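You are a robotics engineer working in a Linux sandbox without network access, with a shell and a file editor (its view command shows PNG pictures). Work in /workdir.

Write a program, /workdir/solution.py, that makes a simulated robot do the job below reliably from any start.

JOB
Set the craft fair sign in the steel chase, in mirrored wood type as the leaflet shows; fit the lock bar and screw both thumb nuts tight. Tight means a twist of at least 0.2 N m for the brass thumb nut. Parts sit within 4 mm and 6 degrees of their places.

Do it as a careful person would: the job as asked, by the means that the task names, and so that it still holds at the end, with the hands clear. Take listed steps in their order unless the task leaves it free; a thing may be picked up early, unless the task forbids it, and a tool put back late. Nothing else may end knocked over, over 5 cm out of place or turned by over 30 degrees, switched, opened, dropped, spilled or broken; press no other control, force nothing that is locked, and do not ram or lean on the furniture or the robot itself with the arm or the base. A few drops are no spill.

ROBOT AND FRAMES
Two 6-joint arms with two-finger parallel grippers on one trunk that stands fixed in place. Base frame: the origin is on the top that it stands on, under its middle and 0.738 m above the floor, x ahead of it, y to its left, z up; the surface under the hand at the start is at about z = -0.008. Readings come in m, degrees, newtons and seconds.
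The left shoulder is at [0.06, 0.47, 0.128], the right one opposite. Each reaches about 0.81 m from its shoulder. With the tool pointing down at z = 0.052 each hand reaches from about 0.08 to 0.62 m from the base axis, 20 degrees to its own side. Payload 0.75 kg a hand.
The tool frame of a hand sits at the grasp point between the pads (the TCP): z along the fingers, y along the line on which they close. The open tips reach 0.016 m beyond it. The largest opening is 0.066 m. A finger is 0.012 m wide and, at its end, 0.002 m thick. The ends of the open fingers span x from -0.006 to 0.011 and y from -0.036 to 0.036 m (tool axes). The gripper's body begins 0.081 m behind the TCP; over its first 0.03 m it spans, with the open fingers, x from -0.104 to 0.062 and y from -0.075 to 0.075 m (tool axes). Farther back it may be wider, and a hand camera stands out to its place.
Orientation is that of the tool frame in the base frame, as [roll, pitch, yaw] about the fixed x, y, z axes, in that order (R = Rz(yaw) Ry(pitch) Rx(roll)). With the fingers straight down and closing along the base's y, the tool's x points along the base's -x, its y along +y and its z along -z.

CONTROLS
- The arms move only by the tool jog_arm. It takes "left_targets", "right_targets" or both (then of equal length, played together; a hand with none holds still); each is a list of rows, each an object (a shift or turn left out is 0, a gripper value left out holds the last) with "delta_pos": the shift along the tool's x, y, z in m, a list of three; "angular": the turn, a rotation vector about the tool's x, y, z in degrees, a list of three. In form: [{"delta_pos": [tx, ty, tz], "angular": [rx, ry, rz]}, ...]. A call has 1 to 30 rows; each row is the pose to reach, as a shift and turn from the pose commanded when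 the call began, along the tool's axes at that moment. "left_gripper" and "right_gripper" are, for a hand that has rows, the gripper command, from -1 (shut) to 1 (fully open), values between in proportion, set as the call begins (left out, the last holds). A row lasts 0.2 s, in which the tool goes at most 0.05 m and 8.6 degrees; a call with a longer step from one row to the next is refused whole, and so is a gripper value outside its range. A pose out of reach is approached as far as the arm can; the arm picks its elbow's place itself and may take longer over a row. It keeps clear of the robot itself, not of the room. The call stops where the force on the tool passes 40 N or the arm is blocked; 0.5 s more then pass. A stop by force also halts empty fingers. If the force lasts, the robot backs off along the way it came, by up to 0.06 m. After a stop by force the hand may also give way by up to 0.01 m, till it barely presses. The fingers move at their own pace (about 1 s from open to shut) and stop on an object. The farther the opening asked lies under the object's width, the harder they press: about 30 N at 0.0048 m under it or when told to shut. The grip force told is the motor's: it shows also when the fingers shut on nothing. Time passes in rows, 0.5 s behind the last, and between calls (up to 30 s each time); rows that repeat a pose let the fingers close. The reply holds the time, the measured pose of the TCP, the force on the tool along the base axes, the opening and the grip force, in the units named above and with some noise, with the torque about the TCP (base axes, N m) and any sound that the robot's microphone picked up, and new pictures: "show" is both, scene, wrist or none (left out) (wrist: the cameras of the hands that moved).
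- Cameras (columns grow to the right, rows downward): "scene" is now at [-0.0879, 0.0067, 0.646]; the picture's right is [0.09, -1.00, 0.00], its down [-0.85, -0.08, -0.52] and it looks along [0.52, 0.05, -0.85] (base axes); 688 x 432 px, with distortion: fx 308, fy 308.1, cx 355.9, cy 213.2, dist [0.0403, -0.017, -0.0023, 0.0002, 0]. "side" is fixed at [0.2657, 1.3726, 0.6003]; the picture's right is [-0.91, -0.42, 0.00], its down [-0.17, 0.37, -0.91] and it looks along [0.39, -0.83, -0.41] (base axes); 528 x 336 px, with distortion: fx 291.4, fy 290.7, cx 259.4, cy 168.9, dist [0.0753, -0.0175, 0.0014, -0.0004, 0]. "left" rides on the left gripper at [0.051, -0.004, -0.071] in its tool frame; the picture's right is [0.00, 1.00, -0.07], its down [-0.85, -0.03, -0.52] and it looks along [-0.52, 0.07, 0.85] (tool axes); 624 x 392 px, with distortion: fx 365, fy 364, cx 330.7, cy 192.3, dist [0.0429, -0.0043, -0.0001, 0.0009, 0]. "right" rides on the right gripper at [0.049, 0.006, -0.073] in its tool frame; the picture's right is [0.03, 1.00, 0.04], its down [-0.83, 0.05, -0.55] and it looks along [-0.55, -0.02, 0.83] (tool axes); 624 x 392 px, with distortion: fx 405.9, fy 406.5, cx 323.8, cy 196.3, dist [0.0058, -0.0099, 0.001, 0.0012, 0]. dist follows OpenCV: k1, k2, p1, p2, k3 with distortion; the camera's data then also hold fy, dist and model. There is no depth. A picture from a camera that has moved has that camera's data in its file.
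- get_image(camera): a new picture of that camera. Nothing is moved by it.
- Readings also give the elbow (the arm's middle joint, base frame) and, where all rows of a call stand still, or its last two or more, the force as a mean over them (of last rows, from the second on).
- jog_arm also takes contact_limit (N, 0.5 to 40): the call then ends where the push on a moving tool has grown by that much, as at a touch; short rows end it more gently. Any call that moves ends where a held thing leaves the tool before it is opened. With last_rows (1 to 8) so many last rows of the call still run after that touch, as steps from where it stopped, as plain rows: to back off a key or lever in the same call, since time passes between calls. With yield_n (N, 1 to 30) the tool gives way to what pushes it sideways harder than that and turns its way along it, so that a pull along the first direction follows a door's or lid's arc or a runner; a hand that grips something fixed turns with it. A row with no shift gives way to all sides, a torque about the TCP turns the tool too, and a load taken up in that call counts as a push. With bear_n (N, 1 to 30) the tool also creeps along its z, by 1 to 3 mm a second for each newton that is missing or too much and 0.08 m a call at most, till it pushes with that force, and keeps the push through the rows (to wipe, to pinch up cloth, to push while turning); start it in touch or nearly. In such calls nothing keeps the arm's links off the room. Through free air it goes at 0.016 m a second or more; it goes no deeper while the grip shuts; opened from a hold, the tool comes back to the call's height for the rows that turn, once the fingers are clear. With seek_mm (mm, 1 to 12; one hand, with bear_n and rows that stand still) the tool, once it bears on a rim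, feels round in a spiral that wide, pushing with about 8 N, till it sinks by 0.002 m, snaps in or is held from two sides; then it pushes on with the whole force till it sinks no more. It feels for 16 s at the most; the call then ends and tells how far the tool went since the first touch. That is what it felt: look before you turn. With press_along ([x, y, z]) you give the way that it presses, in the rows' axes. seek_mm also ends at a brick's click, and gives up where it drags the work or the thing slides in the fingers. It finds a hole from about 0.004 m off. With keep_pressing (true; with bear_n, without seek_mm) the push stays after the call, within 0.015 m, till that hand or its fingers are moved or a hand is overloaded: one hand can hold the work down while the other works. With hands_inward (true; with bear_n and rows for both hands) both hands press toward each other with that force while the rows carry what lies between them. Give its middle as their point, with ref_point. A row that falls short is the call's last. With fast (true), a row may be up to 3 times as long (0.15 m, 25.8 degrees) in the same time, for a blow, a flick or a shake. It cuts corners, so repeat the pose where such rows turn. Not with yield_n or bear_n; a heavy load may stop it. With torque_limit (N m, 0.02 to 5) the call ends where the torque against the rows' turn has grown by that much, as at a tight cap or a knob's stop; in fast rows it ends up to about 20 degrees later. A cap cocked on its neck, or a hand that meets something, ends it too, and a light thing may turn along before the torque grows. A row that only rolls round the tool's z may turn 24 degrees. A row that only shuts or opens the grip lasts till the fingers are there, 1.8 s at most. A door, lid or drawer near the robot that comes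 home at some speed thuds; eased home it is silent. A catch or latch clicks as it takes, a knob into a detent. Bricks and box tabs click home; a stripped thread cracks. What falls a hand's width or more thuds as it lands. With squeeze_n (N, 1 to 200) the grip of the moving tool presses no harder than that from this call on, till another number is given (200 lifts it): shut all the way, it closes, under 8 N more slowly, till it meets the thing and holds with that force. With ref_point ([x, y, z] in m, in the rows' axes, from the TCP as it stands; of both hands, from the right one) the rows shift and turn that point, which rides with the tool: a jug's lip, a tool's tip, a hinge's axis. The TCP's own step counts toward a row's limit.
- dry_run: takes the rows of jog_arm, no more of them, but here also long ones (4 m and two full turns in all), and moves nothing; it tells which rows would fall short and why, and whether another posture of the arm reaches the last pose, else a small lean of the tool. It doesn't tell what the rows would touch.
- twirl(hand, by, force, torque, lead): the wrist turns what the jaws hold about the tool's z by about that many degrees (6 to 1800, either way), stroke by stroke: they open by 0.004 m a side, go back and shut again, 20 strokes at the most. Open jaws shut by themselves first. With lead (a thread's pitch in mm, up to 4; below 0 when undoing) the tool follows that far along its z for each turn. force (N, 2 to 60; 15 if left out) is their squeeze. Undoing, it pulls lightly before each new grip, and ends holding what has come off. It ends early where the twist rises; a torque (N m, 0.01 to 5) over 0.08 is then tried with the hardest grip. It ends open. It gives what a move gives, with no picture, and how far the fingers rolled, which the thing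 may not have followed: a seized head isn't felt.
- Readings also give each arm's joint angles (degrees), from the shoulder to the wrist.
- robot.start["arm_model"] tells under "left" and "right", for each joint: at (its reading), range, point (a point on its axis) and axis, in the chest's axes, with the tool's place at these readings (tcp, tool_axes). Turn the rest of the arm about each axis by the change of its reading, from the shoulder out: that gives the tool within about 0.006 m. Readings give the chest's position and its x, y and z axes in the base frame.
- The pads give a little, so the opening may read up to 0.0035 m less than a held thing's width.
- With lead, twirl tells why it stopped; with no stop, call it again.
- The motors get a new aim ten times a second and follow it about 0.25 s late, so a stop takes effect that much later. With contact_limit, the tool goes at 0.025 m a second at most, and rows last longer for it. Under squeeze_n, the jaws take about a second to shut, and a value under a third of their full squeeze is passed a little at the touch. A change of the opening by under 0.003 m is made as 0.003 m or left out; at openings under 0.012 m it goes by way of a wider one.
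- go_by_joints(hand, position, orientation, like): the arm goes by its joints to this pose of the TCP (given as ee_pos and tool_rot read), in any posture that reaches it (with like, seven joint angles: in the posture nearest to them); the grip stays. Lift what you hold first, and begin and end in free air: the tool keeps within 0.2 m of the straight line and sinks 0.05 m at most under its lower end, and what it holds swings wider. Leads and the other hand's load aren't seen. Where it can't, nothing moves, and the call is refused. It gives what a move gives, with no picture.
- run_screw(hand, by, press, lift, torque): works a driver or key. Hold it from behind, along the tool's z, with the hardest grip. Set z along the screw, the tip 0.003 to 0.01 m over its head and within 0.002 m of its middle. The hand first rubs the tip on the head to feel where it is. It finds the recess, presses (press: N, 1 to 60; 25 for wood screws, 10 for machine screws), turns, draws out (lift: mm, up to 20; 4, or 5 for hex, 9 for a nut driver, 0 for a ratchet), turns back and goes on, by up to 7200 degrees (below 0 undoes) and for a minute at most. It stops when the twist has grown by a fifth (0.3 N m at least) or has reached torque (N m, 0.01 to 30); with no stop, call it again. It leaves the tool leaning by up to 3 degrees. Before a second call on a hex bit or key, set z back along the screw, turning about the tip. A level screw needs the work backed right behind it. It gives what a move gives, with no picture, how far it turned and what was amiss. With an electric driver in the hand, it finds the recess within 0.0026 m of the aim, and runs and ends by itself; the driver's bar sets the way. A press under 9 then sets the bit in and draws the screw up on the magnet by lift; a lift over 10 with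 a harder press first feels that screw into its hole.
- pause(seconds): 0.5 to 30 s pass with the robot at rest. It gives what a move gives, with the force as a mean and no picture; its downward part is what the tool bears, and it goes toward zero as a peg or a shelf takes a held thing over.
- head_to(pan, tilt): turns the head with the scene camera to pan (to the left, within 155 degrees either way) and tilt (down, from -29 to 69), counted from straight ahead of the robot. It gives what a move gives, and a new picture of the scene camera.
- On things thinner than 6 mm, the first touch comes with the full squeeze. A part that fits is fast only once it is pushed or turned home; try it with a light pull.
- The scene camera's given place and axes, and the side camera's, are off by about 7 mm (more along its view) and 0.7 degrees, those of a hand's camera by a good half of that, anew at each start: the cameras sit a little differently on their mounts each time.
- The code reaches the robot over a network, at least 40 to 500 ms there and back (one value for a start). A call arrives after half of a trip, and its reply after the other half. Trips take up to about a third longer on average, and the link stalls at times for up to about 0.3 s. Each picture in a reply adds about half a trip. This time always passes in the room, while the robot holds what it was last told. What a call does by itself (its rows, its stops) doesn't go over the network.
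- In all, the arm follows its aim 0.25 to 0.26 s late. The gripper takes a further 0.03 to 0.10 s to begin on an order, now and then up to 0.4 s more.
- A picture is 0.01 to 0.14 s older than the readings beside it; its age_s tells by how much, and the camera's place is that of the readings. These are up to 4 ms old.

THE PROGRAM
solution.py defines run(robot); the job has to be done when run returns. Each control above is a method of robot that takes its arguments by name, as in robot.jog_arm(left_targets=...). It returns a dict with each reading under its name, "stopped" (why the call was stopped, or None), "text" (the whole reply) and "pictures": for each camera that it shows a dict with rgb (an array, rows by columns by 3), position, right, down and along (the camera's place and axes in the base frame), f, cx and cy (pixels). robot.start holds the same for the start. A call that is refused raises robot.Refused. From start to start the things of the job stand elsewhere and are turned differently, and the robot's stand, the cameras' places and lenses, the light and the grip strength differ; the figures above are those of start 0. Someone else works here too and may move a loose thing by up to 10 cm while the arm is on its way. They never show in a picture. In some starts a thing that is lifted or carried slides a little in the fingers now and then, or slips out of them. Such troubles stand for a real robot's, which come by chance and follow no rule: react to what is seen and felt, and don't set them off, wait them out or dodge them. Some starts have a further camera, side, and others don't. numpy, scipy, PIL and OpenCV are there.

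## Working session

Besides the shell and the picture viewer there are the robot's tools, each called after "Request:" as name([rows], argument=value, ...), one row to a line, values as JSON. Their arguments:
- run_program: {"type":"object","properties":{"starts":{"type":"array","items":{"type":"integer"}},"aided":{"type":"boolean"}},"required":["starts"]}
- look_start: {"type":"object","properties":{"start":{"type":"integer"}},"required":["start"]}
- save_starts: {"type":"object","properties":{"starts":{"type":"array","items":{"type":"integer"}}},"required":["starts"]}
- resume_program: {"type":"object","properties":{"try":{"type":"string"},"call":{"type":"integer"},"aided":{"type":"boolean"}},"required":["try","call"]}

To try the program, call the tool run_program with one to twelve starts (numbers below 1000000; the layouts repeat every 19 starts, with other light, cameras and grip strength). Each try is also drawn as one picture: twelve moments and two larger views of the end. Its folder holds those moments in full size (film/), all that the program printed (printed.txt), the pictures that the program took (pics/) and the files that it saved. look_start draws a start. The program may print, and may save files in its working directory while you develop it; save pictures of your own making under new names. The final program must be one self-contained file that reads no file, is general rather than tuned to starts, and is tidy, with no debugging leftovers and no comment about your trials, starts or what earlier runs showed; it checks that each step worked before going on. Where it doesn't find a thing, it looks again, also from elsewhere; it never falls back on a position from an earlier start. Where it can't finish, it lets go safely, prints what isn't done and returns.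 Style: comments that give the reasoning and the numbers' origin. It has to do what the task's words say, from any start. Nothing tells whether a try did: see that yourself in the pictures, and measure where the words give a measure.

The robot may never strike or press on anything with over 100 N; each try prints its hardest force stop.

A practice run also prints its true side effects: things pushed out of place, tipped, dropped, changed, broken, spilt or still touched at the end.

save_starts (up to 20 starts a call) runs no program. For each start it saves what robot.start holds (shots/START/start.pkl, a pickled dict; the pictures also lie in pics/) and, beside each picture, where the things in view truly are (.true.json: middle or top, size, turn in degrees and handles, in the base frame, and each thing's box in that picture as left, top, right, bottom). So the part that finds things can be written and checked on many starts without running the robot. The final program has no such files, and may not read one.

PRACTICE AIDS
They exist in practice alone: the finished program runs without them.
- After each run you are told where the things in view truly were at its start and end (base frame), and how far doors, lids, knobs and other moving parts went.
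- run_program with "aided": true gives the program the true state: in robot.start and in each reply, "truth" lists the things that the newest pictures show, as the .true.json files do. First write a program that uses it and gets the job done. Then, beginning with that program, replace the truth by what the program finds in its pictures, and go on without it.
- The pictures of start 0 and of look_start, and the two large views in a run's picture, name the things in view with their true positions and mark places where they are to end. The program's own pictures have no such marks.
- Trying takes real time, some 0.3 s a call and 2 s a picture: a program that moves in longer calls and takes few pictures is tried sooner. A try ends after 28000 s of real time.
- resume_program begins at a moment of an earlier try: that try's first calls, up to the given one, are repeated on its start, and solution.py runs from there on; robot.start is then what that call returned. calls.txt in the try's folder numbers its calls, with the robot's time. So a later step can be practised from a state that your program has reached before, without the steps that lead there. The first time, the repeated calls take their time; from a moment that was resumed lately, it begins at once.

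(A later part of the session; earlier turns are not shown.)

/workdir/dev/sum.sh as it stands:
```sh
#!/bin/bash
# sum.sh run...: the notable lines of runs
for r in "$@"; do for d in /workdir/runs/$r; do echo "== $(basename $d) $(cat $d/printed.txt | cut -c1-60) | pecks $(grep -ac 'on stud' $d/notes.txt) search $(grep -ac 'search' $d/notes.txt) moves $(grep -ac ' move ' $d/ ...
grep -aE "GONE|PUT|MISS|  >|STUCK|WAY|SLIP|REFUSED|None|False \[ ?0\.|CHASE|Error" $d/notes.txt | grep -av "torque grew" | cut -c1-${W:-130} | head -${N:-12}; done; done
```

Request:
run_program(starts=[19,20,21,22,23,24,25,26,27,28,29,30], aided=true)

```text
start 19: the program ran to its end; ended at 1082 s after 483 calls; force stops 0; side effects: none; picture: runs/027_start19/film.png
truly, at the start (base frame, m): steel type chase middle [0.293, 0.107, 0.019], turned -95.0 degrees; letter r block middle [0.242, -0.282, 0.014], turned -111.0 degrees; letter i block middle [0.227, 0.447, 0.014], turned 150.0 degrees; letter a block middle [0.252, 0.326, 0.014], turned 113.0 degrees; letter f block middle [0.289, 0.484, 0.014], turned -124.0 degrees; flower block middle [0.127, -0.255, 0.002], turned -179.0 degrees; letter t block middle [0.463, 0.319, 0.014], turned -149.0 degrees; letter f block middle [0.302, -0.243, 0.014], turned 4.0 degrees; letter a block middle [0.29, -0.303, 0.014], turned 163.0 degrees; letter r block middle [0.157, -0.16, 0.014], turned 175.0 degrees; letter c block middle [0.285, 0.404, 0.014], turned 121.0 degrees; lock bar middle [0.205, 0.084, 0.009], turned 88.0 degrees; brass thumb nut middle [0.452, 0.265, 0.011], turned -48.0 degrees; brass thumb nut middle [0.44, -0.063, 0.011], turned 66.0 degrees; purple t-shirt middle [0.282, -0.485, 0.024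], its own corners (two of the hem, then the upper outer ends) [[0.194, -0.489, -0.007], [0.269, -0.479, -0.007], [0.323, -0.587, -0.007], [0.227, -0.407, -0.007]], the middle of its top edge [0.368, -0.516, -0.007], 21% lying open; blue work board middle [0.339, 0.077, -0.002], turned -93.0 degrees
truly, at the end (base frame, m): steel type chase middle [0.293, 0.107, 0.019], turned -95.0 degrees; letter r block middle [0.29, 0.024, 0.024], turned -95.0 degrees; letter i block middle [0.305, 0.195, 0.024], turned -95.0 degrees; letter a block middle [0.303, 0.174, 0.024], turned -95.0 degrees; letter f block middle [0.301, 0.15, 0.024], turned -95.0 degrees; flower block middle [0.299, 0.124, 0.024], turned -95.0 degrees; letter t block middle [0.296, 0.098, 0.024], turned -95.0 degrees; letter f block middle [0.294, 0.076, 0.024], turned -95.0 degrees; letter a block middle [0.292, 0.052, 0.024], turned -95.0 degrees; letter r block middle [0.307, 0.214, 0.024], turned -95.0 degrees; letter c block middle [0.287, -0.002, 0.024], turned -95.0 degrees; lock bar middle [0.269, 0.109, 0.018], turned 85.0 degrees; brass thumb nut middle [0.284, 0.269, 0.032], turned -81.0 degrees; brass thumb nut middle [0.254, -0.051, 0.032], turned -50.0 degrees; purple t-shirt middle [0.282, -0.485, 0.024], its own corners (two of the hem, then the upper outer ends) [[0.194, -0.489, -0.007], [0.269, -0.479, -0.007], [0.323, -0.587, -0.007], [0.227, -0.407, -0.007]], the middle of its top edge [0.368, -0.516, -0.007], 21% lying open; blue work board middle [0.34, 0.077, -0.002], turned -93.0 degrees
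The sign is set, the lock bar is on and both thumb nuts are tight.

start 20: the program ran to its end; ended at 1221 s after 527 calls; force stops 0; side effects: none; picture: runs/027_start20/film.png
truly, at the start (base frame, m): steel type chase middle [0.307, 0.083, 0.018], turned -91.0 degrees; letter r block middle [0.375, -0.123, 0.014], turned -23.0 degrees; letter i block middle [0.199, 0.376, 0.014], turned 68.0 degrees; letter a block middle [0.196, -0.189, 0.014], turned 30.0 degrees; letter f block middle [0.353, 0.392, 0.014], turned 100.0 degrees; flower block middle [0.422, -0.247, 0.014], turned -135.0 degrees; letter t block middle [0.318, 0.327, 0.014], turned 100.0 degrees; letter f block middle [0.366, -0.201, 0.014], turned 6.0 degrees; letter a block middle [0.127, 0.273, 0.002], turned -29.0 degrees; letter r block middle [0.299, 0.371, 0.014], turned 75.0 degrees; letter c block middle [0.297, -0.323, 0.014], turned -74.0 degrees; lock bar middle [0.21, 0.091, 0.008], turned 92.0 degrees; brass thumb nut middle [0.46, 0.127, 0.01], turned 13.0 degrees; brass thumb nut middle [0.387, 0.131, 0.01], turned 48.0 degrees; blue work board middle [0.351, 0.082, -0.003], turned -91.0 degrees; typesetting leaflet middle [0.655, 0.097, 0.124], turned -92.0 degrees
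truly, at the end (base frame, m): steel type chase middle [0.307, 0.083, 0.018], turned -91.0 degrees; letter r block middle [0.31, 0.002, 0.023], turned -91.0 degrees; letter i block middle [0.312, 0.17, 0.023], turned -91.0 degrees; letter a block middle [0.311, 0.029, 0.023], turned -91.0 degrees; letter f block middle [0.312, 0.126, 0.023], turned -91.0 degrees; flower block middle [0.311, 0.101, 0.023], turned -91.0 degrees; letter t block middle [0.311, 0.074, 0.023], turned -91.0 degrees; letter f block middle [0.311, 0.053, 0.023], turned -91.0 degrees; letter a block middle [0.312, 0.15, 0.023], turned -91.0 degrees; letter r block middle [0.313, 0.19, 0.023], turned -91.0 degrees; letter c block middle [0.31, -0.023, 0.023], turned -91.0 degrees; lock bar middle [0.283, 0.084, 0.018], turned 89.0 degrees; brass thumb nut middle [0.281, -0.076, 0.031], turned -61.0 degrees; brass thumb nut middle [0.285, 0.242, 0.031], turned 125.0 degrees; purple t-shirt middle [0.318, -0.481, 0.023], its own corners (two of the hem, then the upper outer ends) [[0.23, -0.489, -0.008], [0.305, -0.476, -0.008], [0.363, -0.581, -0.008], [0.259, -0.406, -0.008]], the middle of its top edge [0.405, -0.508, -0.007], 21% lying open; blue work board middle [0.351, 0.082, -0.003], turned -91.0 degrees
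The sign is set, the lock bar is on and both thumb nuts are tight.

start 21: the program ran to its end; ended at 1211 s after 565 calls; force stops 0; side effects: none; picture: runs/027_start21/film.png
truly, at the start (base frame, m): steel type chase middle [0.316, 0.048, 0.027], turned -86.0 degrees; letter r block middle [0.223, 0.291, 0.022], turned -33.0 degrees; letter i block middle [0.175, 0.337, 0.017], turned -91.0 degrees; letter a block middle [0.276, -0.209, 0.022], turned -179.0 degrees; letter f block middle [0.275, 0.284, 0.022], turned 58.0 degrees; flower block middle [0.303, -0.314, 0.022], turned 146.0 degrees; letter t block middle [0.354, 0.435, 0.022], turned 56.0 degrees; letter f block middle [0.41, -0.268, 0.022], turned -6.0 degrees; letter a block middle [0.392, -0.207, 0.022], turned 164.0 degrees; letter r block middle [0.166, -0.031, 0.01], turned 174.0 degrees; letter c block middle [0.275, 0.408, 0.022], turned -108.0 degrees; lock bar middle [0.22, 0.055, 0.017], turned -91.0 degrees; brass thumb nut middle [0.43, -0.002, 0.019], turned 78.0 degrees; brass thumb nut middle [0.443, 0.034, 0.019], turned -40.0 degrees; blue work board middle [0.355, 0.062, 0.005], turned -90.0 degrees; typesetting leaflet middle [0.667, 0.029, 0.132], turned -90.0 degrees
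truly, at the end (base frame, m): steel type chase middle [0.316, 0.048, 0.027], turned -86.0 degrees; letter r block middle [0.312, 0.159, 0.032], turned -86.0 degrees; letter i block middle [0.314, 0.139, 0.032], turned 94.0 degrees; letter a block middle [0.315, 0.118, 0.032], turned -86.0 degrees; letter f block middle [0.317, 0.093, 0.032], turned -86.0 degrees; flower block middle [0.319, 0.067, 0.032], turned -86.0 degrees; letter t block middle [0.321, 0.04, 0.032], turned -86.0 degrees; letter f block middle [0.322, 0.018, 0.032], turned -86.0 degrees; letter a block middle [0.324, -0.007, 0.032], turned -86.0 degrees; letter r block middle [0.326, -0.035, 0.032], turned -86.0 degrees; letter c block middle [0.328, -0.062, 0.032], turned -86.0 degrees; lock bar middle [0.291, 0.046, 0.027], turned -86.0 degrees; brass thumb nut middle [0.303, -0.117, 0.04], turned 38.0 degrees; brass thumb nut middle [0.28, 0.21, 0.04], turned 36.0 degrees; purple t-shirt middle [0.343, -0.482, 0.032], its own corners (two of the hem, then the upper outer ends) [[0.256, -0.492, 0.001], [0.33, -0.477, 0.001], [0.391, -0.58, 0.0], [0.283, -0.408, 0.0]], the middle of its top edge [0.431, -0.506, 0.001], 21% lying open; blue work board middle [0.356, 0.062, 0.005], turned -90.0 degrees
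The sign is set, the lock bar is on and both thumb nuts are tight.

start 22: the program ran to its end; ended at 1061 s after 530 calls; force stops 0; side effects: none; picture: runs/027_start22/film.png
truly, at the start (base frame, m): steel type chase middle [0.295, 0.097, 0.026], turned -90.0 degrees; letter r block middle [0.205, 0.397, 0.021], turned 74.0 degrees; letter i block middle [0.223, 0.443, 0.021], turned -157.0 degrees; letter a block middle [0.331, -0.151, 0.021], turned -171.0 degrees; letter f block middle [0.455, 0.318, 0.021], turned -165.0 degrees; flower block middle [0.332, -0.33, 0.021], turned -66.0 degrees; letter t block middle [0.271, -0.299, 0.021], turned 109.0 degrees; letter f block middle [0.193, 0.299, 0.021], turned -128.0 degrees; letter a block middle [0.318, 0.496, 0.021], turned -80.0 degrees; letter r block middle [0.268, -0.176, 0.021], turned -91.0 degrees; letter c block middle [0.318, -0.254, 0.021], turned 1.0 degrees; lock bar middle [0.2, 0.038, 0.016], turned 90.0 degrees; brass thumb nut middle [0.456, 0.171, 0.018], turned -130.0 degrees; brass thumb nut middle [0.476, 0.007, 0.018], turned 148.0 degrees; blue work board middle [0.339, 0.096, 0.004], turned -90.0 degrees; typesetting leaflet middle [0.652, 0.115, 0.131], turned -93.0 degrees
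truly, at the end (base frame, m): steel type chase middle [0.296, 0.097, 0.026], turned -91.0 degrees; letter r block middle [0.3, 0.206, 0.031], turned -91.0 degrees; letter a block middle [0.3, 0.165, 0.031], turned -91.0 degrees; letter f block middle [0.299, 0.066, 0.031], turned -91.0 degrees; flower block middle [0.3, 0.115, 0.031], turned 89.0 degrees; letter t block middle [0.3, 0.088, 0.031], turned -91.0 degrees; letter f block middle [0.3, 0.141, 0.031], turned -91.0 degrees; letter a block middle [0.299, 0.041, 0.031], turned -91.0 degrees; letter r block middle [0.299, 0.014, 0.031], turned -91.0 degrees; letter c block middle [0.299, -0.012, 0.031], turned -91.0 degrees; lock bar middle [0.271, 0.097, 0.025], turned 90.0 degrees; brass thumb nut middle [0.273, 0.26, 0.039], turned -129.0 degrees; brass thumb nut middle [0.27, -0.066, 0.039], turned -12.0 degrees; purple t-shirt middle [0.308, -0.468, 0.031], its own corners (two of the hem, then the upper outer ends) [[0.221, -0.476, 0.0], [0.295, -0.462, 0.0], [0.354, -0.567, -0.001], [0.25, -0.392, -0.001]], the middle of its top edge [0.396, -0.494, 0.0], 21% lying open; blue work board middle [0.34, 0.096, 0.004], turned -90.0 degrees; yellow round brick middle [0.249, 0.45, -0.178], turned 89.0 degrees
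The sign is set, the lock bar is on and both thumb nuts are tight.

start 23: the program ran to its end; ended at 1080 s after 502 calls; force stops 0; side effects: none; picture: runs/027_start23/film.png
truly, at the start (base frame, m): steel type chase middle [0.317, 0.069, 0.018], turned -91.0 degrees; letter r block middle [0.304, 0.354, 0.014], turned -48.0 degrees; letter i block middle [0.23, 0.475, 0.014], turned -144.0 degrees; letter a block middle [0.302, -0.167, 0.014], turned -71.0 degrees; letter f block middle [0.397, 0.376, 0.014], turned -174.0 degrees; flower block middle [0.399, -0.156, 0.014], turned -19.0 degrees; letter t block middle [0.236, 0.283, 0.014], turned -80.0 degrees; letter f block middle [0.28, -0.258, 0.014], turned 0.0 degrees; letter a block middle [0.297, 0.47, 0.014], turned -75.0 degrees; letter r block middle [0.377, -0.255, 0.014], turned 78.0 degrees; letter c block middle [0.325, -0.322, 0.014], turned 92.0 degrees; lock bar middle [0.218, -0.019, 0.008], turned -91.0 degrees; brass thumb nut middle [0.501, 0.189, 0.01], turned 70.0 degrees; brass thumb nut middle [0.46, 0.021, 0.01], turned 100.0 degrees; blue work board middle [0.361, 0.068, -0.003], turned -91.0 degrees; typesetting leaflet middle [0.66, 0.023, 0.123], turned -92.0 degrees
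truly, at the end (base frame, m): steel type chase middle [0.317, 0.069, 0.018], turned -91.0 degrees; letter r block middle [0.323, 0.179, 0.023], turned -91.0 degrees; letter i block middle [0.323, 0.159, 0.023], turned -91.0 degrees; letter a block middle [0.322, 0.138, 0.023], turned -91.0 degrees; letter f block middle [0.322, 0.113, 0.023], turned -91.0 degrees; flower block middle [0.321, 0.087, 0.023], turned -91.0 degrees; letter t block middle [0.321, 0.06, 0.023], turned -91.0 degrees; letter f block middle [0.32, 0.038, 0.023], turned -91.0 degrees; letter a block middle [0.32, 0.013, 0.023], turned -91.0 degrees; letter r block middle [0.32, -0.014, 0.023], turned -91.0 degrees; letter c block middle [0.319, -0.04, 0.023], turned -91.0 degrees; lock bar middle [0.292, 0.069, 0.018], turned -91.0 degrees; brass thumb nut middle [0.296, 0.233, 0.031], turned 84.0 degrees; brass thumb nut middle [0.29, -0.094, 0.031], turned -51.0 degrees; purple t-shirt middle [0.324, -0.496, 0.023], its own corners (two of the hem, then the upper outer ends) [[0.237, -0.502, -0.008], [0.311, -0.49, -0.008], [0.369, -0.595, -0.008], [0.266, -0.419, -0.008]], the middle of its top edge [0.411, -0.523, -0.008], 21% lying open; blue work board middle [0.361, 0.068, -0.003], turned -91.0 degrees
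The sign is set, the lock bar is on and both thumb nuts are tight.

start 24: the program ran to its end; ended at 1133 s after 505 calls; force stops 0; side effects: none; picture: runs/027_start24/film.png
truly, at the start (base frame, m): steel type chase middle [0.323, 0.083, 0.027], turned 86.0 degrees; letter r block middle [0.397, -0.177, 0.022], turned 127.0 degrees; letter i block middle [0.317, 0.313, 0.022], turned -90.0 degrees; letter a block middle [0.236, -0.125, 0.022], turned -151.0 degrees; letter f block middle [0.39, 0.424, 0.022], turned -37.0 degrees; flower block middle [0.213, -0.238, 0.022], turned 177.0 degrees; letter t block middle [0.26, 0.478, 0.022], turned 13.0 degrees; letter f block middle [0.319, -0.325, 0.022], turned -58.0 degrees; letter a block middle [0.395, -0.282, 0.022], turned 8.0 degrees; letter r block middle [0.359, 0.499, 0.022], turned -109.0 degrees; letter c block middle [0.199, 0.306, 0.01], turned -150.0 degrees; lock bar middle [0.246, 0.106, 0.017], turned 88.0 degrees; brass thumb nut middle [0.433, -0.08, 0.019], turned 168.0 degrees; brass thumb nut middle [0.453, 0.129, 0.019], turned -14.0 degrees; blue work board middle [0.381, 0.1, 0.005], turned -93.0 degrees; typesetting leaflet middle [0.676, 0.088, 0.131], turned -90.0 degrees
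truly, at the end (base frame, m): steel type chase middle [0.323, 0.083, 0.027], turned 86.0 degrees; letter r block middle [0.312, -0.031, 0.032], turned 86.0 degrees; letter i block middle [0.313, -0.01, 0.032], turned -94.0 degrees; letter a block middle [0.315, 0.012, 0.032], turned 86.0 degrees; letter f block middle [0.322, 0.115, 0.032], turned 86.0 degrees; flower block middle [0.318, 0.065, 0.032], turned -94.0 degrees; letter t block middle [0.32, 0.093, 0.032], turned 86.0 degrees; letter f block middle [0.317, 0.037, 0.032], turned 86.0 degrees; letter a block middle [0.324, 0.141, 0.032], turned 86.0 degrees; letter r block middle [0.325, 0.17, 0.032], turned 86.0 degrees; letter c block middle [0.327, 0.197, 0.032], turned 86.0 degrees; lock bar middle [0.349, 0.081, 0.026], turned 86.0 degrees; brass thumb nut middle [0.338, -0.088, 0.04], turned 55.0 degrees; brass thumb nut middle [0.36, 0.251, 0.04], turned -53.0 degrees; purple t-shirt middle [0.324, -0.474, 0.031], its own corners (two of the hem, then the upper outer ends) [[0.236, -0.479, 0.0], [0.311, -0.469, 0.0], [0.366, -0.575, 0.0], [0.268, -0.397, 0.0]], the middle of its top edge [0.41, -0.504, 0.0], 21% lying open; blue work board middle [0.381, 0.1, 0.005], turned -93.0 degrees
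The sign is set, the lock bar is on and both thumb nuts are tight.

start 25: the program ran to its end; ended at 2068 s after 835 calls; force stops 0; side effects: none; picture: runs/027_start25/film.png
truly, at the start (base frame, m): steel type chase middle [0.329, 0.096, 0.027], turned -93.0 degrees; letter r block middle [0.295, -0.231, 0.022], turned 12.0 degrees; letter i block middle [0.197, 0.501, 0.022], turned 80.0 degrees; letter a block middle [0.241, -0.319, 0.022], turned 53.0 degrees; letter f block middle [0.361, 0.499, 0.022], turned -91.0 degrees; flower block middle [0.348, -0.228, 0.022], turned 149.0 degrees; letter t block middle [0.189, 0.306, 0.022], turned -36.0 degrees; letter f block middle [0.314, 0.468, 0.022], turned 82.0 degrees; letter a block middle [0.251, 0.412, 0.022], turned -145.0 degrees; letter r block middle [0.163, -0.202, 0.012], turned -126.0 degrees; letter c block middle [0.378, -0.295, 0.022], turned 44.0 degrees; lock bar middle [0.226, 0.097, 0.017], turned 93.0 degrees; brass thumb nut middle [0.436, -0.073, 0.019], turned -91.0 degrees; brass thumb nut middle [0.463, 0.095, 0.019], turned 165.0 degrees; blue work board middle [0.361, 0.101, 0.005], turned -88.0 degrees; purple t-shirt middle [0.352, -0.464, 0.031], its own corners (two of the hem, then the upper outer ends) [[0.265, -0.475, 0.0], [0.339, -0.459, 0.0], [0.402, -0.561, 0.0], [0.291, -0.39, 0.0]], the middle of its top edge [0.441, -0.487, 0.001], 21% lying open
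truly, at the end (base frame, m): steel type chase middle [0.329, 0.097, 0.027], turned -93.0 degrees; letter r block middle [0.339, 0.206, 0.032], turned -93.0 degrees; letter i block middle [0.338, 0.186, 0.032], turned -93.0 degrees; letter a block middle [0.33, 0.039, 0.032], turned -93.0 degrees; letter f block middle [0.332, 0.064, 0.032], turned -93.0 degrees; flower block middle [0.334, 0.113, 0.032], turned 87.0 degrees; letter t block middle [0.333, 0.086, 0.032], turned -93.0 degrees; letter f block middle [0.335, 0.14, 0.032], turned -93.0 degrees; letter a block middle [0.337, 0.165, 0.032], turned -93.0 degrees; letter r block middle [0.329, 0.012, 0.032], turned -93.0 degrees; letter c block middle [0.327, -0.014, 0.032], turned -93.0 degrees; lock bar middle [0.304, 0.099, 0.026], turned 87.0 degrees; brass thumb nut middle [0.296, -0.065, 0.039], turned 32.0 degrees; brass thumb nut middle [0.313, 0.261, 0.039], turned 92.0 degrees; purple t-shirt middle [0.352, -0.464, 0.031], its own corners (two of the hem, then the upper outer ends) [[0.265, -0.475, 0.0], [0.339, -0.459, 0.0], [0.402, -0.561, 0.0], [0.291, -0.39, 0.0]], the middle of its top edge [0.441, -0.487, 0.001], 21% lying open; blue work board middle [0.362, 0.101, 0.005], turned -88.0 degrees
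The sign is set, the lock bar is on and both thumb nuts are tight.

start 26: the program ran to its end; ended at 1213 s after 547 calls; force stops 0; side effects: none; picture: runs/027_start26/film.png
truly, at the start (base frame, m): steel type chase middle [0.295, 0.036, 0.022], turned -92.0 degrees; letter r block middle [0.292, -0.238, 0.017], turned -112.0 degrees; letter i block middle [0.299, 0.421, 0.017], turned 105.0 degrees; letter a block middle [0.401, -0.216, 0.017], turned -112.0 degrees; letter f block middle [0.41, 0.351, 0.017], turned -82.0 degrees; flower block middle [0.259, 0.447, 0.017], turned -69.0 degrees; letter t block middle [0.226, 0.382, 0.017], turned 46.0 degrees; letter f block middle [0.154, -0.06, 0.011], turned -91.0 degrees; letter a block middle [0.29, -0.356, 0.017], turned -85.0 degrees; letter r block middle [0.361, -0.326, 0.017], turned -106.0 degrees; letter c block middle [0.298, 0.301, 0.017], turned 88.0 degrees; lock bar middle [0.213, 0.041, 0.011], turned 92.0 degrees; brass thumb nut middle [0.416, -0.084, 0.013], turned 40.0 degrees; brass thumb nut middle [0.466, 0.125, 0.013], turned -126.0 degrees; blue work board middle [0.339, 0.035, 0.0], turned -92.0 degrees; typesetting leaflet middle [0.636, 0.023, 0.126], turned -92.0 degrees
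truly, at the end (base frame, m): steel type chase middle [0.295, 0.037, 0.022], turned -92.0 degrees; letter r block middle [0.302, 0.148, 0.026], turned -92.0 degrees; letter i block middle [0.302, 0.128, 0.026], turned 88.0 degrees; letter a block middle [0.301, 0.107, 0.026], turned -92.0 degrees; letter f block middle [0.298, 0.005, 0.026], turned -92.0 degrees; flower block middle [0.299, 0.055, 0.026], turned -92.0 degrees; letter t block middle [0.299, 0.028, 0.026], turned -92.0 degrees; letter f block middle [0.3, 0.081, 0.026], turned -92.0 degrees; letter a block middle [0.297, -0.02, 0.026], turned -92.0 degrees; letter r block middle [0.297, -0.047, 0.026], turned -92.0 degrees; letter c block middle [0.296, -0.075, 0.026], turned -92.0 degrees; lock bar middle [0.27, 0.038, 0.021], turned 89.0 degrees; brass thumb nut middle [0.265, -0.128, 0.034], turned -160.0 degrees; brass thumb nut middle [0.275, 0.203, 0.034], turned 154.0 degrees; purple t-shirt middle [0.297, -0.503, 0.026], its own corners (two of the hem, then the upper outer ends) [[0.209, -0.509, -0.005], [0.284, -0.498, -0.005], [0.34, -0.604, -0.005], [0.24, -0.426, -0.005]], the middle of its top edge [0.384, -0.532, -0.005], 21% lying open
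The sign is set, the lock bar is on and both thumb nuts are tight.

start 27: the program ran to its end; ended at 1224 s after 575 calls; force stops 0; side effects: none; picture: runs/027_start27/film.png
truly, at the start (base frame, m): steel type chase middle [0.327, 0.098, 0.024], turned -80.0 degrees; letter r block middle [0.296, -0.289, 0.019], turned 30.0 degrees; letter i block middle [0.311, 0.464, 0.019], turned 122.0 degrees; letter a block middle [0.387, -0.254, 0.019], turned -33.0 degrees; letter f block middle [0.403, 0.387, 0.019], turned 134.0 degrees; flower block middle [0.211, -0.247, 0.019], turned -52.0 degrees; letter t block middle [0.234, 0.495, 0.019], turned 80.0 degrees; letter f block middle [0.395, -0.185, 0.019], turned 74.0 degrees; letter a block middle [0.228, 0.317, 0.019], turned 59.0 degrees; letter r block middle [0.273, -0.223, 0.019], turned 30.0 degrees; letter c block middle [0.263, 0.377, 0.019], turned 28.0 degrees; lock bar middle [0.238, 0.082, 0.013], turned 94.0 degrees; brass thumb nut middle [0.402, 0.159, 0.015], turned -52.0 degrees; brass thumb nut middle [0.474, -0.062, 0.015], turned 122.0 degrees; blue work board middle [0.359, 0.092, 0.001], turned -89.0 degrees; typesetting leaflet middle [0.668, 0.067, 0.128], turned -91.0 degrees
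truly, at the end (base frame, m): steel type chase middle [0.327, 0.098, 0.024], turned -80.0 degrees; letter r block middle [0.346, 0.012, 0.029], turned -80.0 degrees; letter i block middle [0.314, 0.191, 0.029], turned 100.0 degrees; letter a block middle [0.341, 0.041, 0.029], turned -80.0 degrees; letter f block middle [0.323, 0.144, 0.029], turned -80.0 degrees; flower block middle [0.328, 0.117, 0.029], turned -80.0 degrees; letter t block middle [0.333, 0.089, 0.029], turned -80.0 degrees; letter f block middle [0.337, 0.067, 0.029], turned -80.0 degrees; letter a block middle [0.318, 0.169, 0.029], turned -80.0 degrees; letter r block middle [0.31, 0.211, 0.029], turned -80.0 degrees; letter c block middle [0.351, -0.014, 0.029], turned -80.0 degrees; lock bar middle [0.301, 0.094, 0.023], turned 100.0 degrees; brass thumb nut middle [0.271, 0.261, 0.037], turned -73.0 degrees; brass thumb nut middle [0.332, -0.075, 0.037], turned -15.0 degrees; purple t-shirt middle [0.347, -0.474, 0.028], its own corners (two of the hem, then the upper outer ends) [[0.26, -0.484, -0.003], [0.334, -0.469, -0.003], [0.396, -0.572, -0.004], [0.286, -0.4, -0.004]], the middle of its top edge [0.436, -0.498, -0.003], 21% lying open; blue work board middle [0.359, 0.092, 0.001], turned -89.0 degrees
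The sign is set, the lock bar is on and both thumb nuts are tight.

start 28: the program ran to its end; ended at 1353 s after 600 calls; force stops 0; side effects: none; picture: runs/027_start28/film.png
truly, at the start (base frame, m): steel type chase middle [0.312, 0.051, 0.024], turned -93.0 degrees; letter r block middle [0.373, -0.331, 0.02], turned 65.0 degrees; letter i block middle [0.267, 0.473, 0.02], turned -125.0 degrees; letter a block middle [0.193, -0.328, 0.02], turned 32.0 degrees; letter f block middle [0.347, 0.364, 0.02], turned -69.0 degrees; flower block middle [0.357, 0.46, 0.02], turned -43.0 degrees; letter t block middle [0.281, 0.333, 0.02], turned -42.0 degrees; letter f block middle [0.337, -0.237, 0.02], turned -32.0 degrees; letter a block middle [0.402, -0.265, 0.02], turned -165.0 degrees; letter r block middle [0.228, -0.172, 0.02], turned -78.0 degrees; letter c block middle [0.226, 0.384, 0.02], turned -85.0 degrees; lock bar middle [0.222, 0.081, 0.014], turned 94.0 degrees; brass thumb nut middle [0.458, 0.175, 0.016], turned -93.0 degrees; brass thumb nut middle [0.386, -0.05, 0.016], turned -139.0 degrees; blue work board middle [0.356, 0.049, 0.003], turned -93.0 degrees; typesetting leaflet middle [0.656, 0.023, 0.129], turned -92.0 degrees
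truly, at the end (base frame, m): steel type chase middle [0.312, 0.051, 0.024], turned -93.0 degrees; letter r block middle [0.312, -0.033, 0.029], turned -93.0 degrees; letter i block middle [0.321, 0.14, 0.029], turned -93.0 degrees; letter a block middle [0.313, -0.006, 0.029], turned -93.0 degrees; letter f block middle [0.319, 0.095, 0.029], turned -93.0 degrees; flower block middle [0.317, 0.067, 0.029], turned 87.0 degrees; letter t block middle [0.316, 0.04, 0.029], turned -93.0 degrees; letter f block middle [0.315, 0.019, 0.029], turned -93.0 degrees; letter a block middle [0.32, 0.119, 0.029], turned -93.0 degrees; letter r block middle [0.322, 0.16, 0.029], turned -93.0 degrees; letter c block middle [0.31, -0.059, 0.029], turned -93.0 degrees; lock bar middle [0.288, 0.052, 0.024], turned 87.0 degrees; brass thumb nut middle [0.297, 0.214, 0.037], turned -83.0 degrees; brass thumb nut middle [0.28, -0.109, 0.037], turned 128.0 degrees; purple t-shirt middle [0.302, -0.513, 0.029], its own corners (two of the hem, then the upper outer ends) [[0.215, -0.517, -0.002], [0.289, -0.507, -0.002], [0.344, -0.614, -0.002], [0.247, -0.435, -0.002]], the middle of its top edge [0.389, -0.542, -0.002], 21% lying open; blue work board middle [0.356, 0.049, 0.003], turned -93.0 degrees
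The sign is set, the lock bar is on and both thumb nuts are tight.

start 29: the program ran to its end; ended at 1160 s after 532 calls; force stops 0; side effects: none; picture: runs/027_start29/film.png
truly, at the start (base frame, m): steel type chase middle [0.324, 0.176, 0.024], turned -94.0 degrees; letter r block middle [0.352, -0.18, 0.019], turned 86.0 degrees; letter i block middle [0.215, 0.567, 0.019], turned -149.0 degrees; letter a block middle [0.399, -0.202, 0.019], turned 158.0 degrees; letter f block middle [0.329, 0.547, 0.019], turned -79.0 degrees; flower block middle [0.327, -0.284, 0.015], turned 16.0 degrees; letter t block middle [0.234, -0.255, 0.019], turned -76.0 degrees; letter f block middle [0.27, 0.426, 0.019], turned -174.0 degrees; letter a block middle [0.213, 0.496, 0.019], turned 1.0 degrees; letter r block middle [0.308, -0.09, 0.019], turned 33.0 degrees; letter c block middle [0.207, 0.43, 0.019], turned 87.0 degrees; lock bar middle [0.175, 0.155, 0.006], turned -90.0 degrees; brass thumb nut middle [0.504, 0.108, 0.015], turned -137.0 degrees; brass thumb nut middle [0.46, -0.031, 0.015], turned -67.0 degrees; blue work board middle [0.367, 0.158, 0.001], turned -90.0 degrees; purple t-shirt middle [0.341, -0.406, 0.028], its own corners (two of the hem, then the upper outer ends) [[0.254, -0.415, -0.004], [0.328, -0.401, -0.003], [0.388, -0.505, -0.004], [0.282, -0.331, -0.004]], the middle of its top edge [0.429, -0.431, -0.003], 21% lying open
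truly, at the end (base frame, m): steel type chase middle [0.325, 0.176, 0.024], turned -94.0 degrees; letter r block middle [0.323, 0.089, 0.029], turned -94.0 degrees; letter i block middle [0.335, 0.27, 0.029], turned -94.0 degrees; letter a block middle [0.325, 0.118, 0.029], turned -94.0 degrees; letter f block middle [0.326, 0.144, 0.029], turned -94.0 degrees; flower block middle [0.33, 0.195, 0.029], turned 86.0 degrees; letter t block middle [0.328, 0.167, 0.029], turned -94.0 degrees; letter f block middle [0.332, 0.222, 0.029], turned -94.0 degrees; letter a block middle [0.334, 0.248, 0.029], turned -94.0 degrees; letter r block middle [0.337, 0.291, 0.029], turned -94.0 degrees; letter c block middle [0.321, 0.061, 0.029], turned -94.0 degrees; lock bar middle [0.299, 0.178, 0.023], turned 86.0 degrees; brass thumb nut middle [0.311, 0.349, 0.037], turned -57.0 degrees; brass thumb nut middle [0.287, 0.007, 0.037], turned -167.0 degrees; purple t-shirt middle [0.341, -0.406, 0.028], its own corners (two of the hem, then the upper outer ends) [[0.254, -0.415, -0.004], [0.328, -0.401, -0.003], [0.388, -0.505, -0.004], [0.282, -0.331, -0.004]], the middle of its top edge [0.429, -0.431, -0.003], 21% lying open; blue work board middle [0.367, 0.158, 0.001], turned -90.0 degrees
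The sign is set, the lock bar is on and both thumb nuts are tight.

start 30: the program ran to its end; ended at 1083 s after 540 calls; force stops 0; side effects: none; picture: runs/027_start30/film.png
truly, at the start (base frame, m): steel type chase middle [0.328, 0.039, 0.023], turned -96.0 degrees; letter r block middle [0.339, -0.314, 0.018], turned 142.0 degrees; letter i block middle [0.303, 0.457, 0.018], turned 32.0 degrees; letter a block middle [0.194, -0.262, 0.018], turned -173.0 degrees; letter f block middle [0.533, 0.269, 0.018], turned 41.0 degrees; flower block middle [0.196, -0.365, 0.018], turned -106.0 degrees; letter t block middle [0.163, 0.25, 0.006], turned 21.0 degrees; letter f block middle [0.231, -0.311, 0.018], turned 19.0 degrees; letter a block middle [0.365, 0.272, 0.018], turned 30.0 degrees; letter r block middle [0.314, -0.361, 0.018], turned 7.0 degrees; letter c block middle [0.273, 0.277, 0.018], turned 170.0 degrees; lock bar middle [0.249, 0.029, 0.013], turned 83.0 degrees; brass thumb nut middle [0.481, -0.067, 0.015], turned -167.0 degrees; brass thumb nut middle [0.43, 0.073, 0.015], turned 57.0 degrees; blue work board middle [0.371, 0.035, 0.001], turned -96.0 degrees; purple t-shirt middle [0.282, -0.527, 0.028], its own corners (two of the hem, then the upper outer ends) [[0.194, -0.526, -0.003], [0.269, -0.521, -0.003], [0.317, -0.631, -0.004], [0.231, -0.446, -0.004]], the middle of its top edge [0.366, -0.563, -0.003], 21% lying open
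truly, at the end (base frame, m): steel type chase middle [0.328, 0.04, 0.023], turned -96.0 degrees; letter r block middle [0.342, 0.15, 0.028], turned -96.0 degrees; letter i block middle [0.34, 0.13, 0.028], turned 84.0 degrees; letter a block middle [0.326, -0.017, 0.028], turned -96.0 degrees; letter f block middle [0.335, 0.084, 0.028], turned -96.0 degrees; flower block middle [0.333, 0.058, 0.028], turned 84.0 degrees; letter t block middle [0.33, 0.03, 0.028], turned -96.0 degrees; letter f block middle [0.328, 0.008, 0.028], turned -96.0 degrees; letter a block middle [0.338, 0.109, 0.028], turned -96.0 degrees; letter r block middle [0.324, -0.044, 0.028], turned -96.0 degrees; letter c block middle [0.321, -0.072, 0.028], turned -96.0 degrees; lock bar middle [0.303, 0.041, 0.023], turned 85.0 degrees; brass thumb nut middle [0.287, -0.122, 0.036], turned -56.0 degrees; brass thumb nut middle [0.319, 0.206, 0.036], turned -18.0 degrees; purple t-shirt middle [0.282, -0.527, 0.028], its own corners (two of the hem, then the upper outer ends) [[0.194, -0.526, -0.003], [0.269, -0.521, -0.003], [0.317, -0.631, -0.004], [0.231, -0.446, -0.004]], the middle of its top edge [0.366, -0.563, -0.003], 21% lying open
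The sign is set, the lock bar is on and both thumb nuts are tight.
```

```bash
cd /workdir && N=8 dev/sum.sh '027_*' | cut -c1-200
```

```text
== 027_start19 The sign is set, the lock bar is on and both thumb nuts are  | pecks 3 search 0 moves 15 strokes 14 | / 0.28 0.39 0.38 0.43 / 0.22 0.25 0.31 0.40 0.40 0.31 0.07 -0.05 0.10 0.38 0.34 0.2
== 027_start20 The sign is set, the lock bar is on and both thumb nuts are  | pecks 3 search 0 moves 14 strokes 16 | / 0.11 0.26 0.35 0.41 0.40 0.28 0.15 0.13 0.14 0.30 0.39 0.25 0.20 0.15 0.08 0.27 0
== 027_start21 The sign is set, the lock bar is on and both thumb nuts are  | pecks 5 search 6 moves 17 strokes 18 | / / 0.46 / / 0.14 0.09 0.15 0.33 0.38 0.41 0.46 
== 027_start22 The sign is set, the lock bar is on and both thumb nuts are  | pecks 3 search 0 moves 15 strokes 14 | / 0.07 0.06 0.02 0.18 0.29 0.28 0.26 0.25 0.21 0.14 0.14 0.04 0.10 0.19 0.35 0.28 0
397   held None None
== 027_start23 The sign is set, the lock bar is on and both thumb nuts are  | pecks 3 search 0 moves 14 strokes 18 | / 0.11 0.19 0.03 0.18 0.26 0.43 / / 0.28 0.29 0.40 0.26 0.02 0.29 0.31 0.24 0.22 0.
== 027_start24 The sign is set, the lock bar is on and both thumb nuts are  | pecks 4 search 0 moves 14 strokes 16 | / 0.30 0.42 / 0.13 0.05 0.12 0.23 0.36 0.41 0.36 0.27 0.16 0.15 -0.07 0.13 0.35 0.4
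== 027_start25 The sign is set, the lock bar is on and both thumb nuts are  | pecks 3 search 6 moves 57 strokes 20 | / 0.16 0.14 0.02 0.18 0.42 / 0.33 0.34 0.26 0.37 0.37 0.26 0.28 0.39 0.22 
401   placed False [ 0.31 -0.05 -4.86  2.12 13.57  0.  ]
== 027_start26 The sign is set, the lock bar is on and both thumb nuts are  | pecks 3 search 0 moves 21 strokes 18 | / 0.20 0.05 0.23 0.33 0.47 / 0.09 0.19 0.36 0.42 
== 027_start27 The sign is set, the lock bar is on and both thumb nuts are  | pecks 3 search 0 moves 22 strokes 18 | / 0.42 / / 0.16 0.27 0.28 0.14 0.11 0.02 0.19 0.30 0.34 0.48 
== 027_start28 The sign is set, the lock bar is on and both thumb nuts are  | pecks 3 search 2 moves 25 strokes 16 | / 0.24 0.31 0.45 / 0.33 0.40 0.45 
118 IN THE WAY letter A
== 027_start29 The sign is set, the lock bar is on and both thumb nuts are  | pecks 3 search 2 moves 18 strokes 16 | / 0.34 0.45 / / 0.36 0.30 0.29 0.33 0.48 
== 027_start30 The sign is set, the lock bar is on and both thumb nuts are  | pecks 3 search 0 moves 16 strokes 14 | / 0.14 0.08 0.23 0.37 0.22 0.16 -0.09 0.10 0.35 0.24 0.15 0.09 0.17 0.25 0.28 0.22 
```

```bash
cd /workdir && ls && wc -l src/* && cat build.sh && cat dev/sum.sh
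```

```text
build.sh
dev
exp
lay.py
mont.py
pics
runs
shots
solution.py
src
start0
v
    21 src/00_header.py
    92 src/10_geometry.py
    75 src/20_kinematics.py
   177 src/30_view.py
   201 src/40_locate.py
   271 src/50_parts.py
   365 src/55_find.py
   198 src/60_arm.py
   207 src/65_bench.py
   141 src/70_shop.py
   320 src/72_handle.py
   138 src/75_type.py
   118 src/80_bar.py
   138 src/85_nuts.py
    49 src/90_run.py
  2511 total
#!/bin/bash
# build.sh [extra files]: joins src/*.py (and development files) into solution.py; without extras, lines ending in #DEV are dropped
cd /workdir
python3 - "$@" <<'PY'
import glob,sys
parts=[open(f).read().strip('\n') for f in sorted(glob.glob('src/*.py'))+sys.argv[1:]]
t='\n\n\n'.join(parts)+'\n'
if len(sys.argv)==1: t=''.join(l for l in t.splitlines(True) if not l.rstrip().endswith('#DEV'))
open('solution.py','w').write(t)
PY
python3 -c "import ast;ast.parse(open('/workdir/solution.py').read())" && wc -l solution.py
#!/bin/bash
# sum.sh run...: the notable lines of runs
for r in "$@"; do for d in /workdir/runs/$r; do echo "== $(basename $d) $(cat $d/printed.txt | cut -c1-60) | pecks $(grep -ac 'on stud' $d/notes.txt) search $(grep -ac 'search' $d/notes.txt) moves $(grep -ac ' move ' $d/notes.txt) strokes $(grep -ac 'stroke' $d/notes.txt) | $(awk '/twist/{printf "%s ",$3} /move thumb/{printf "/ "}' $d/notes.txt)"
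grep -aE "GONE|PUT|MISS|  >|STUCK|WAY|SLIP|REFUSED|None|False \[ ?0\.|CHASE|Error" $d/notes.txt | grep -av "torque grew" | cut -c1-${W:-130} | head -${N:-12}; done; done
```

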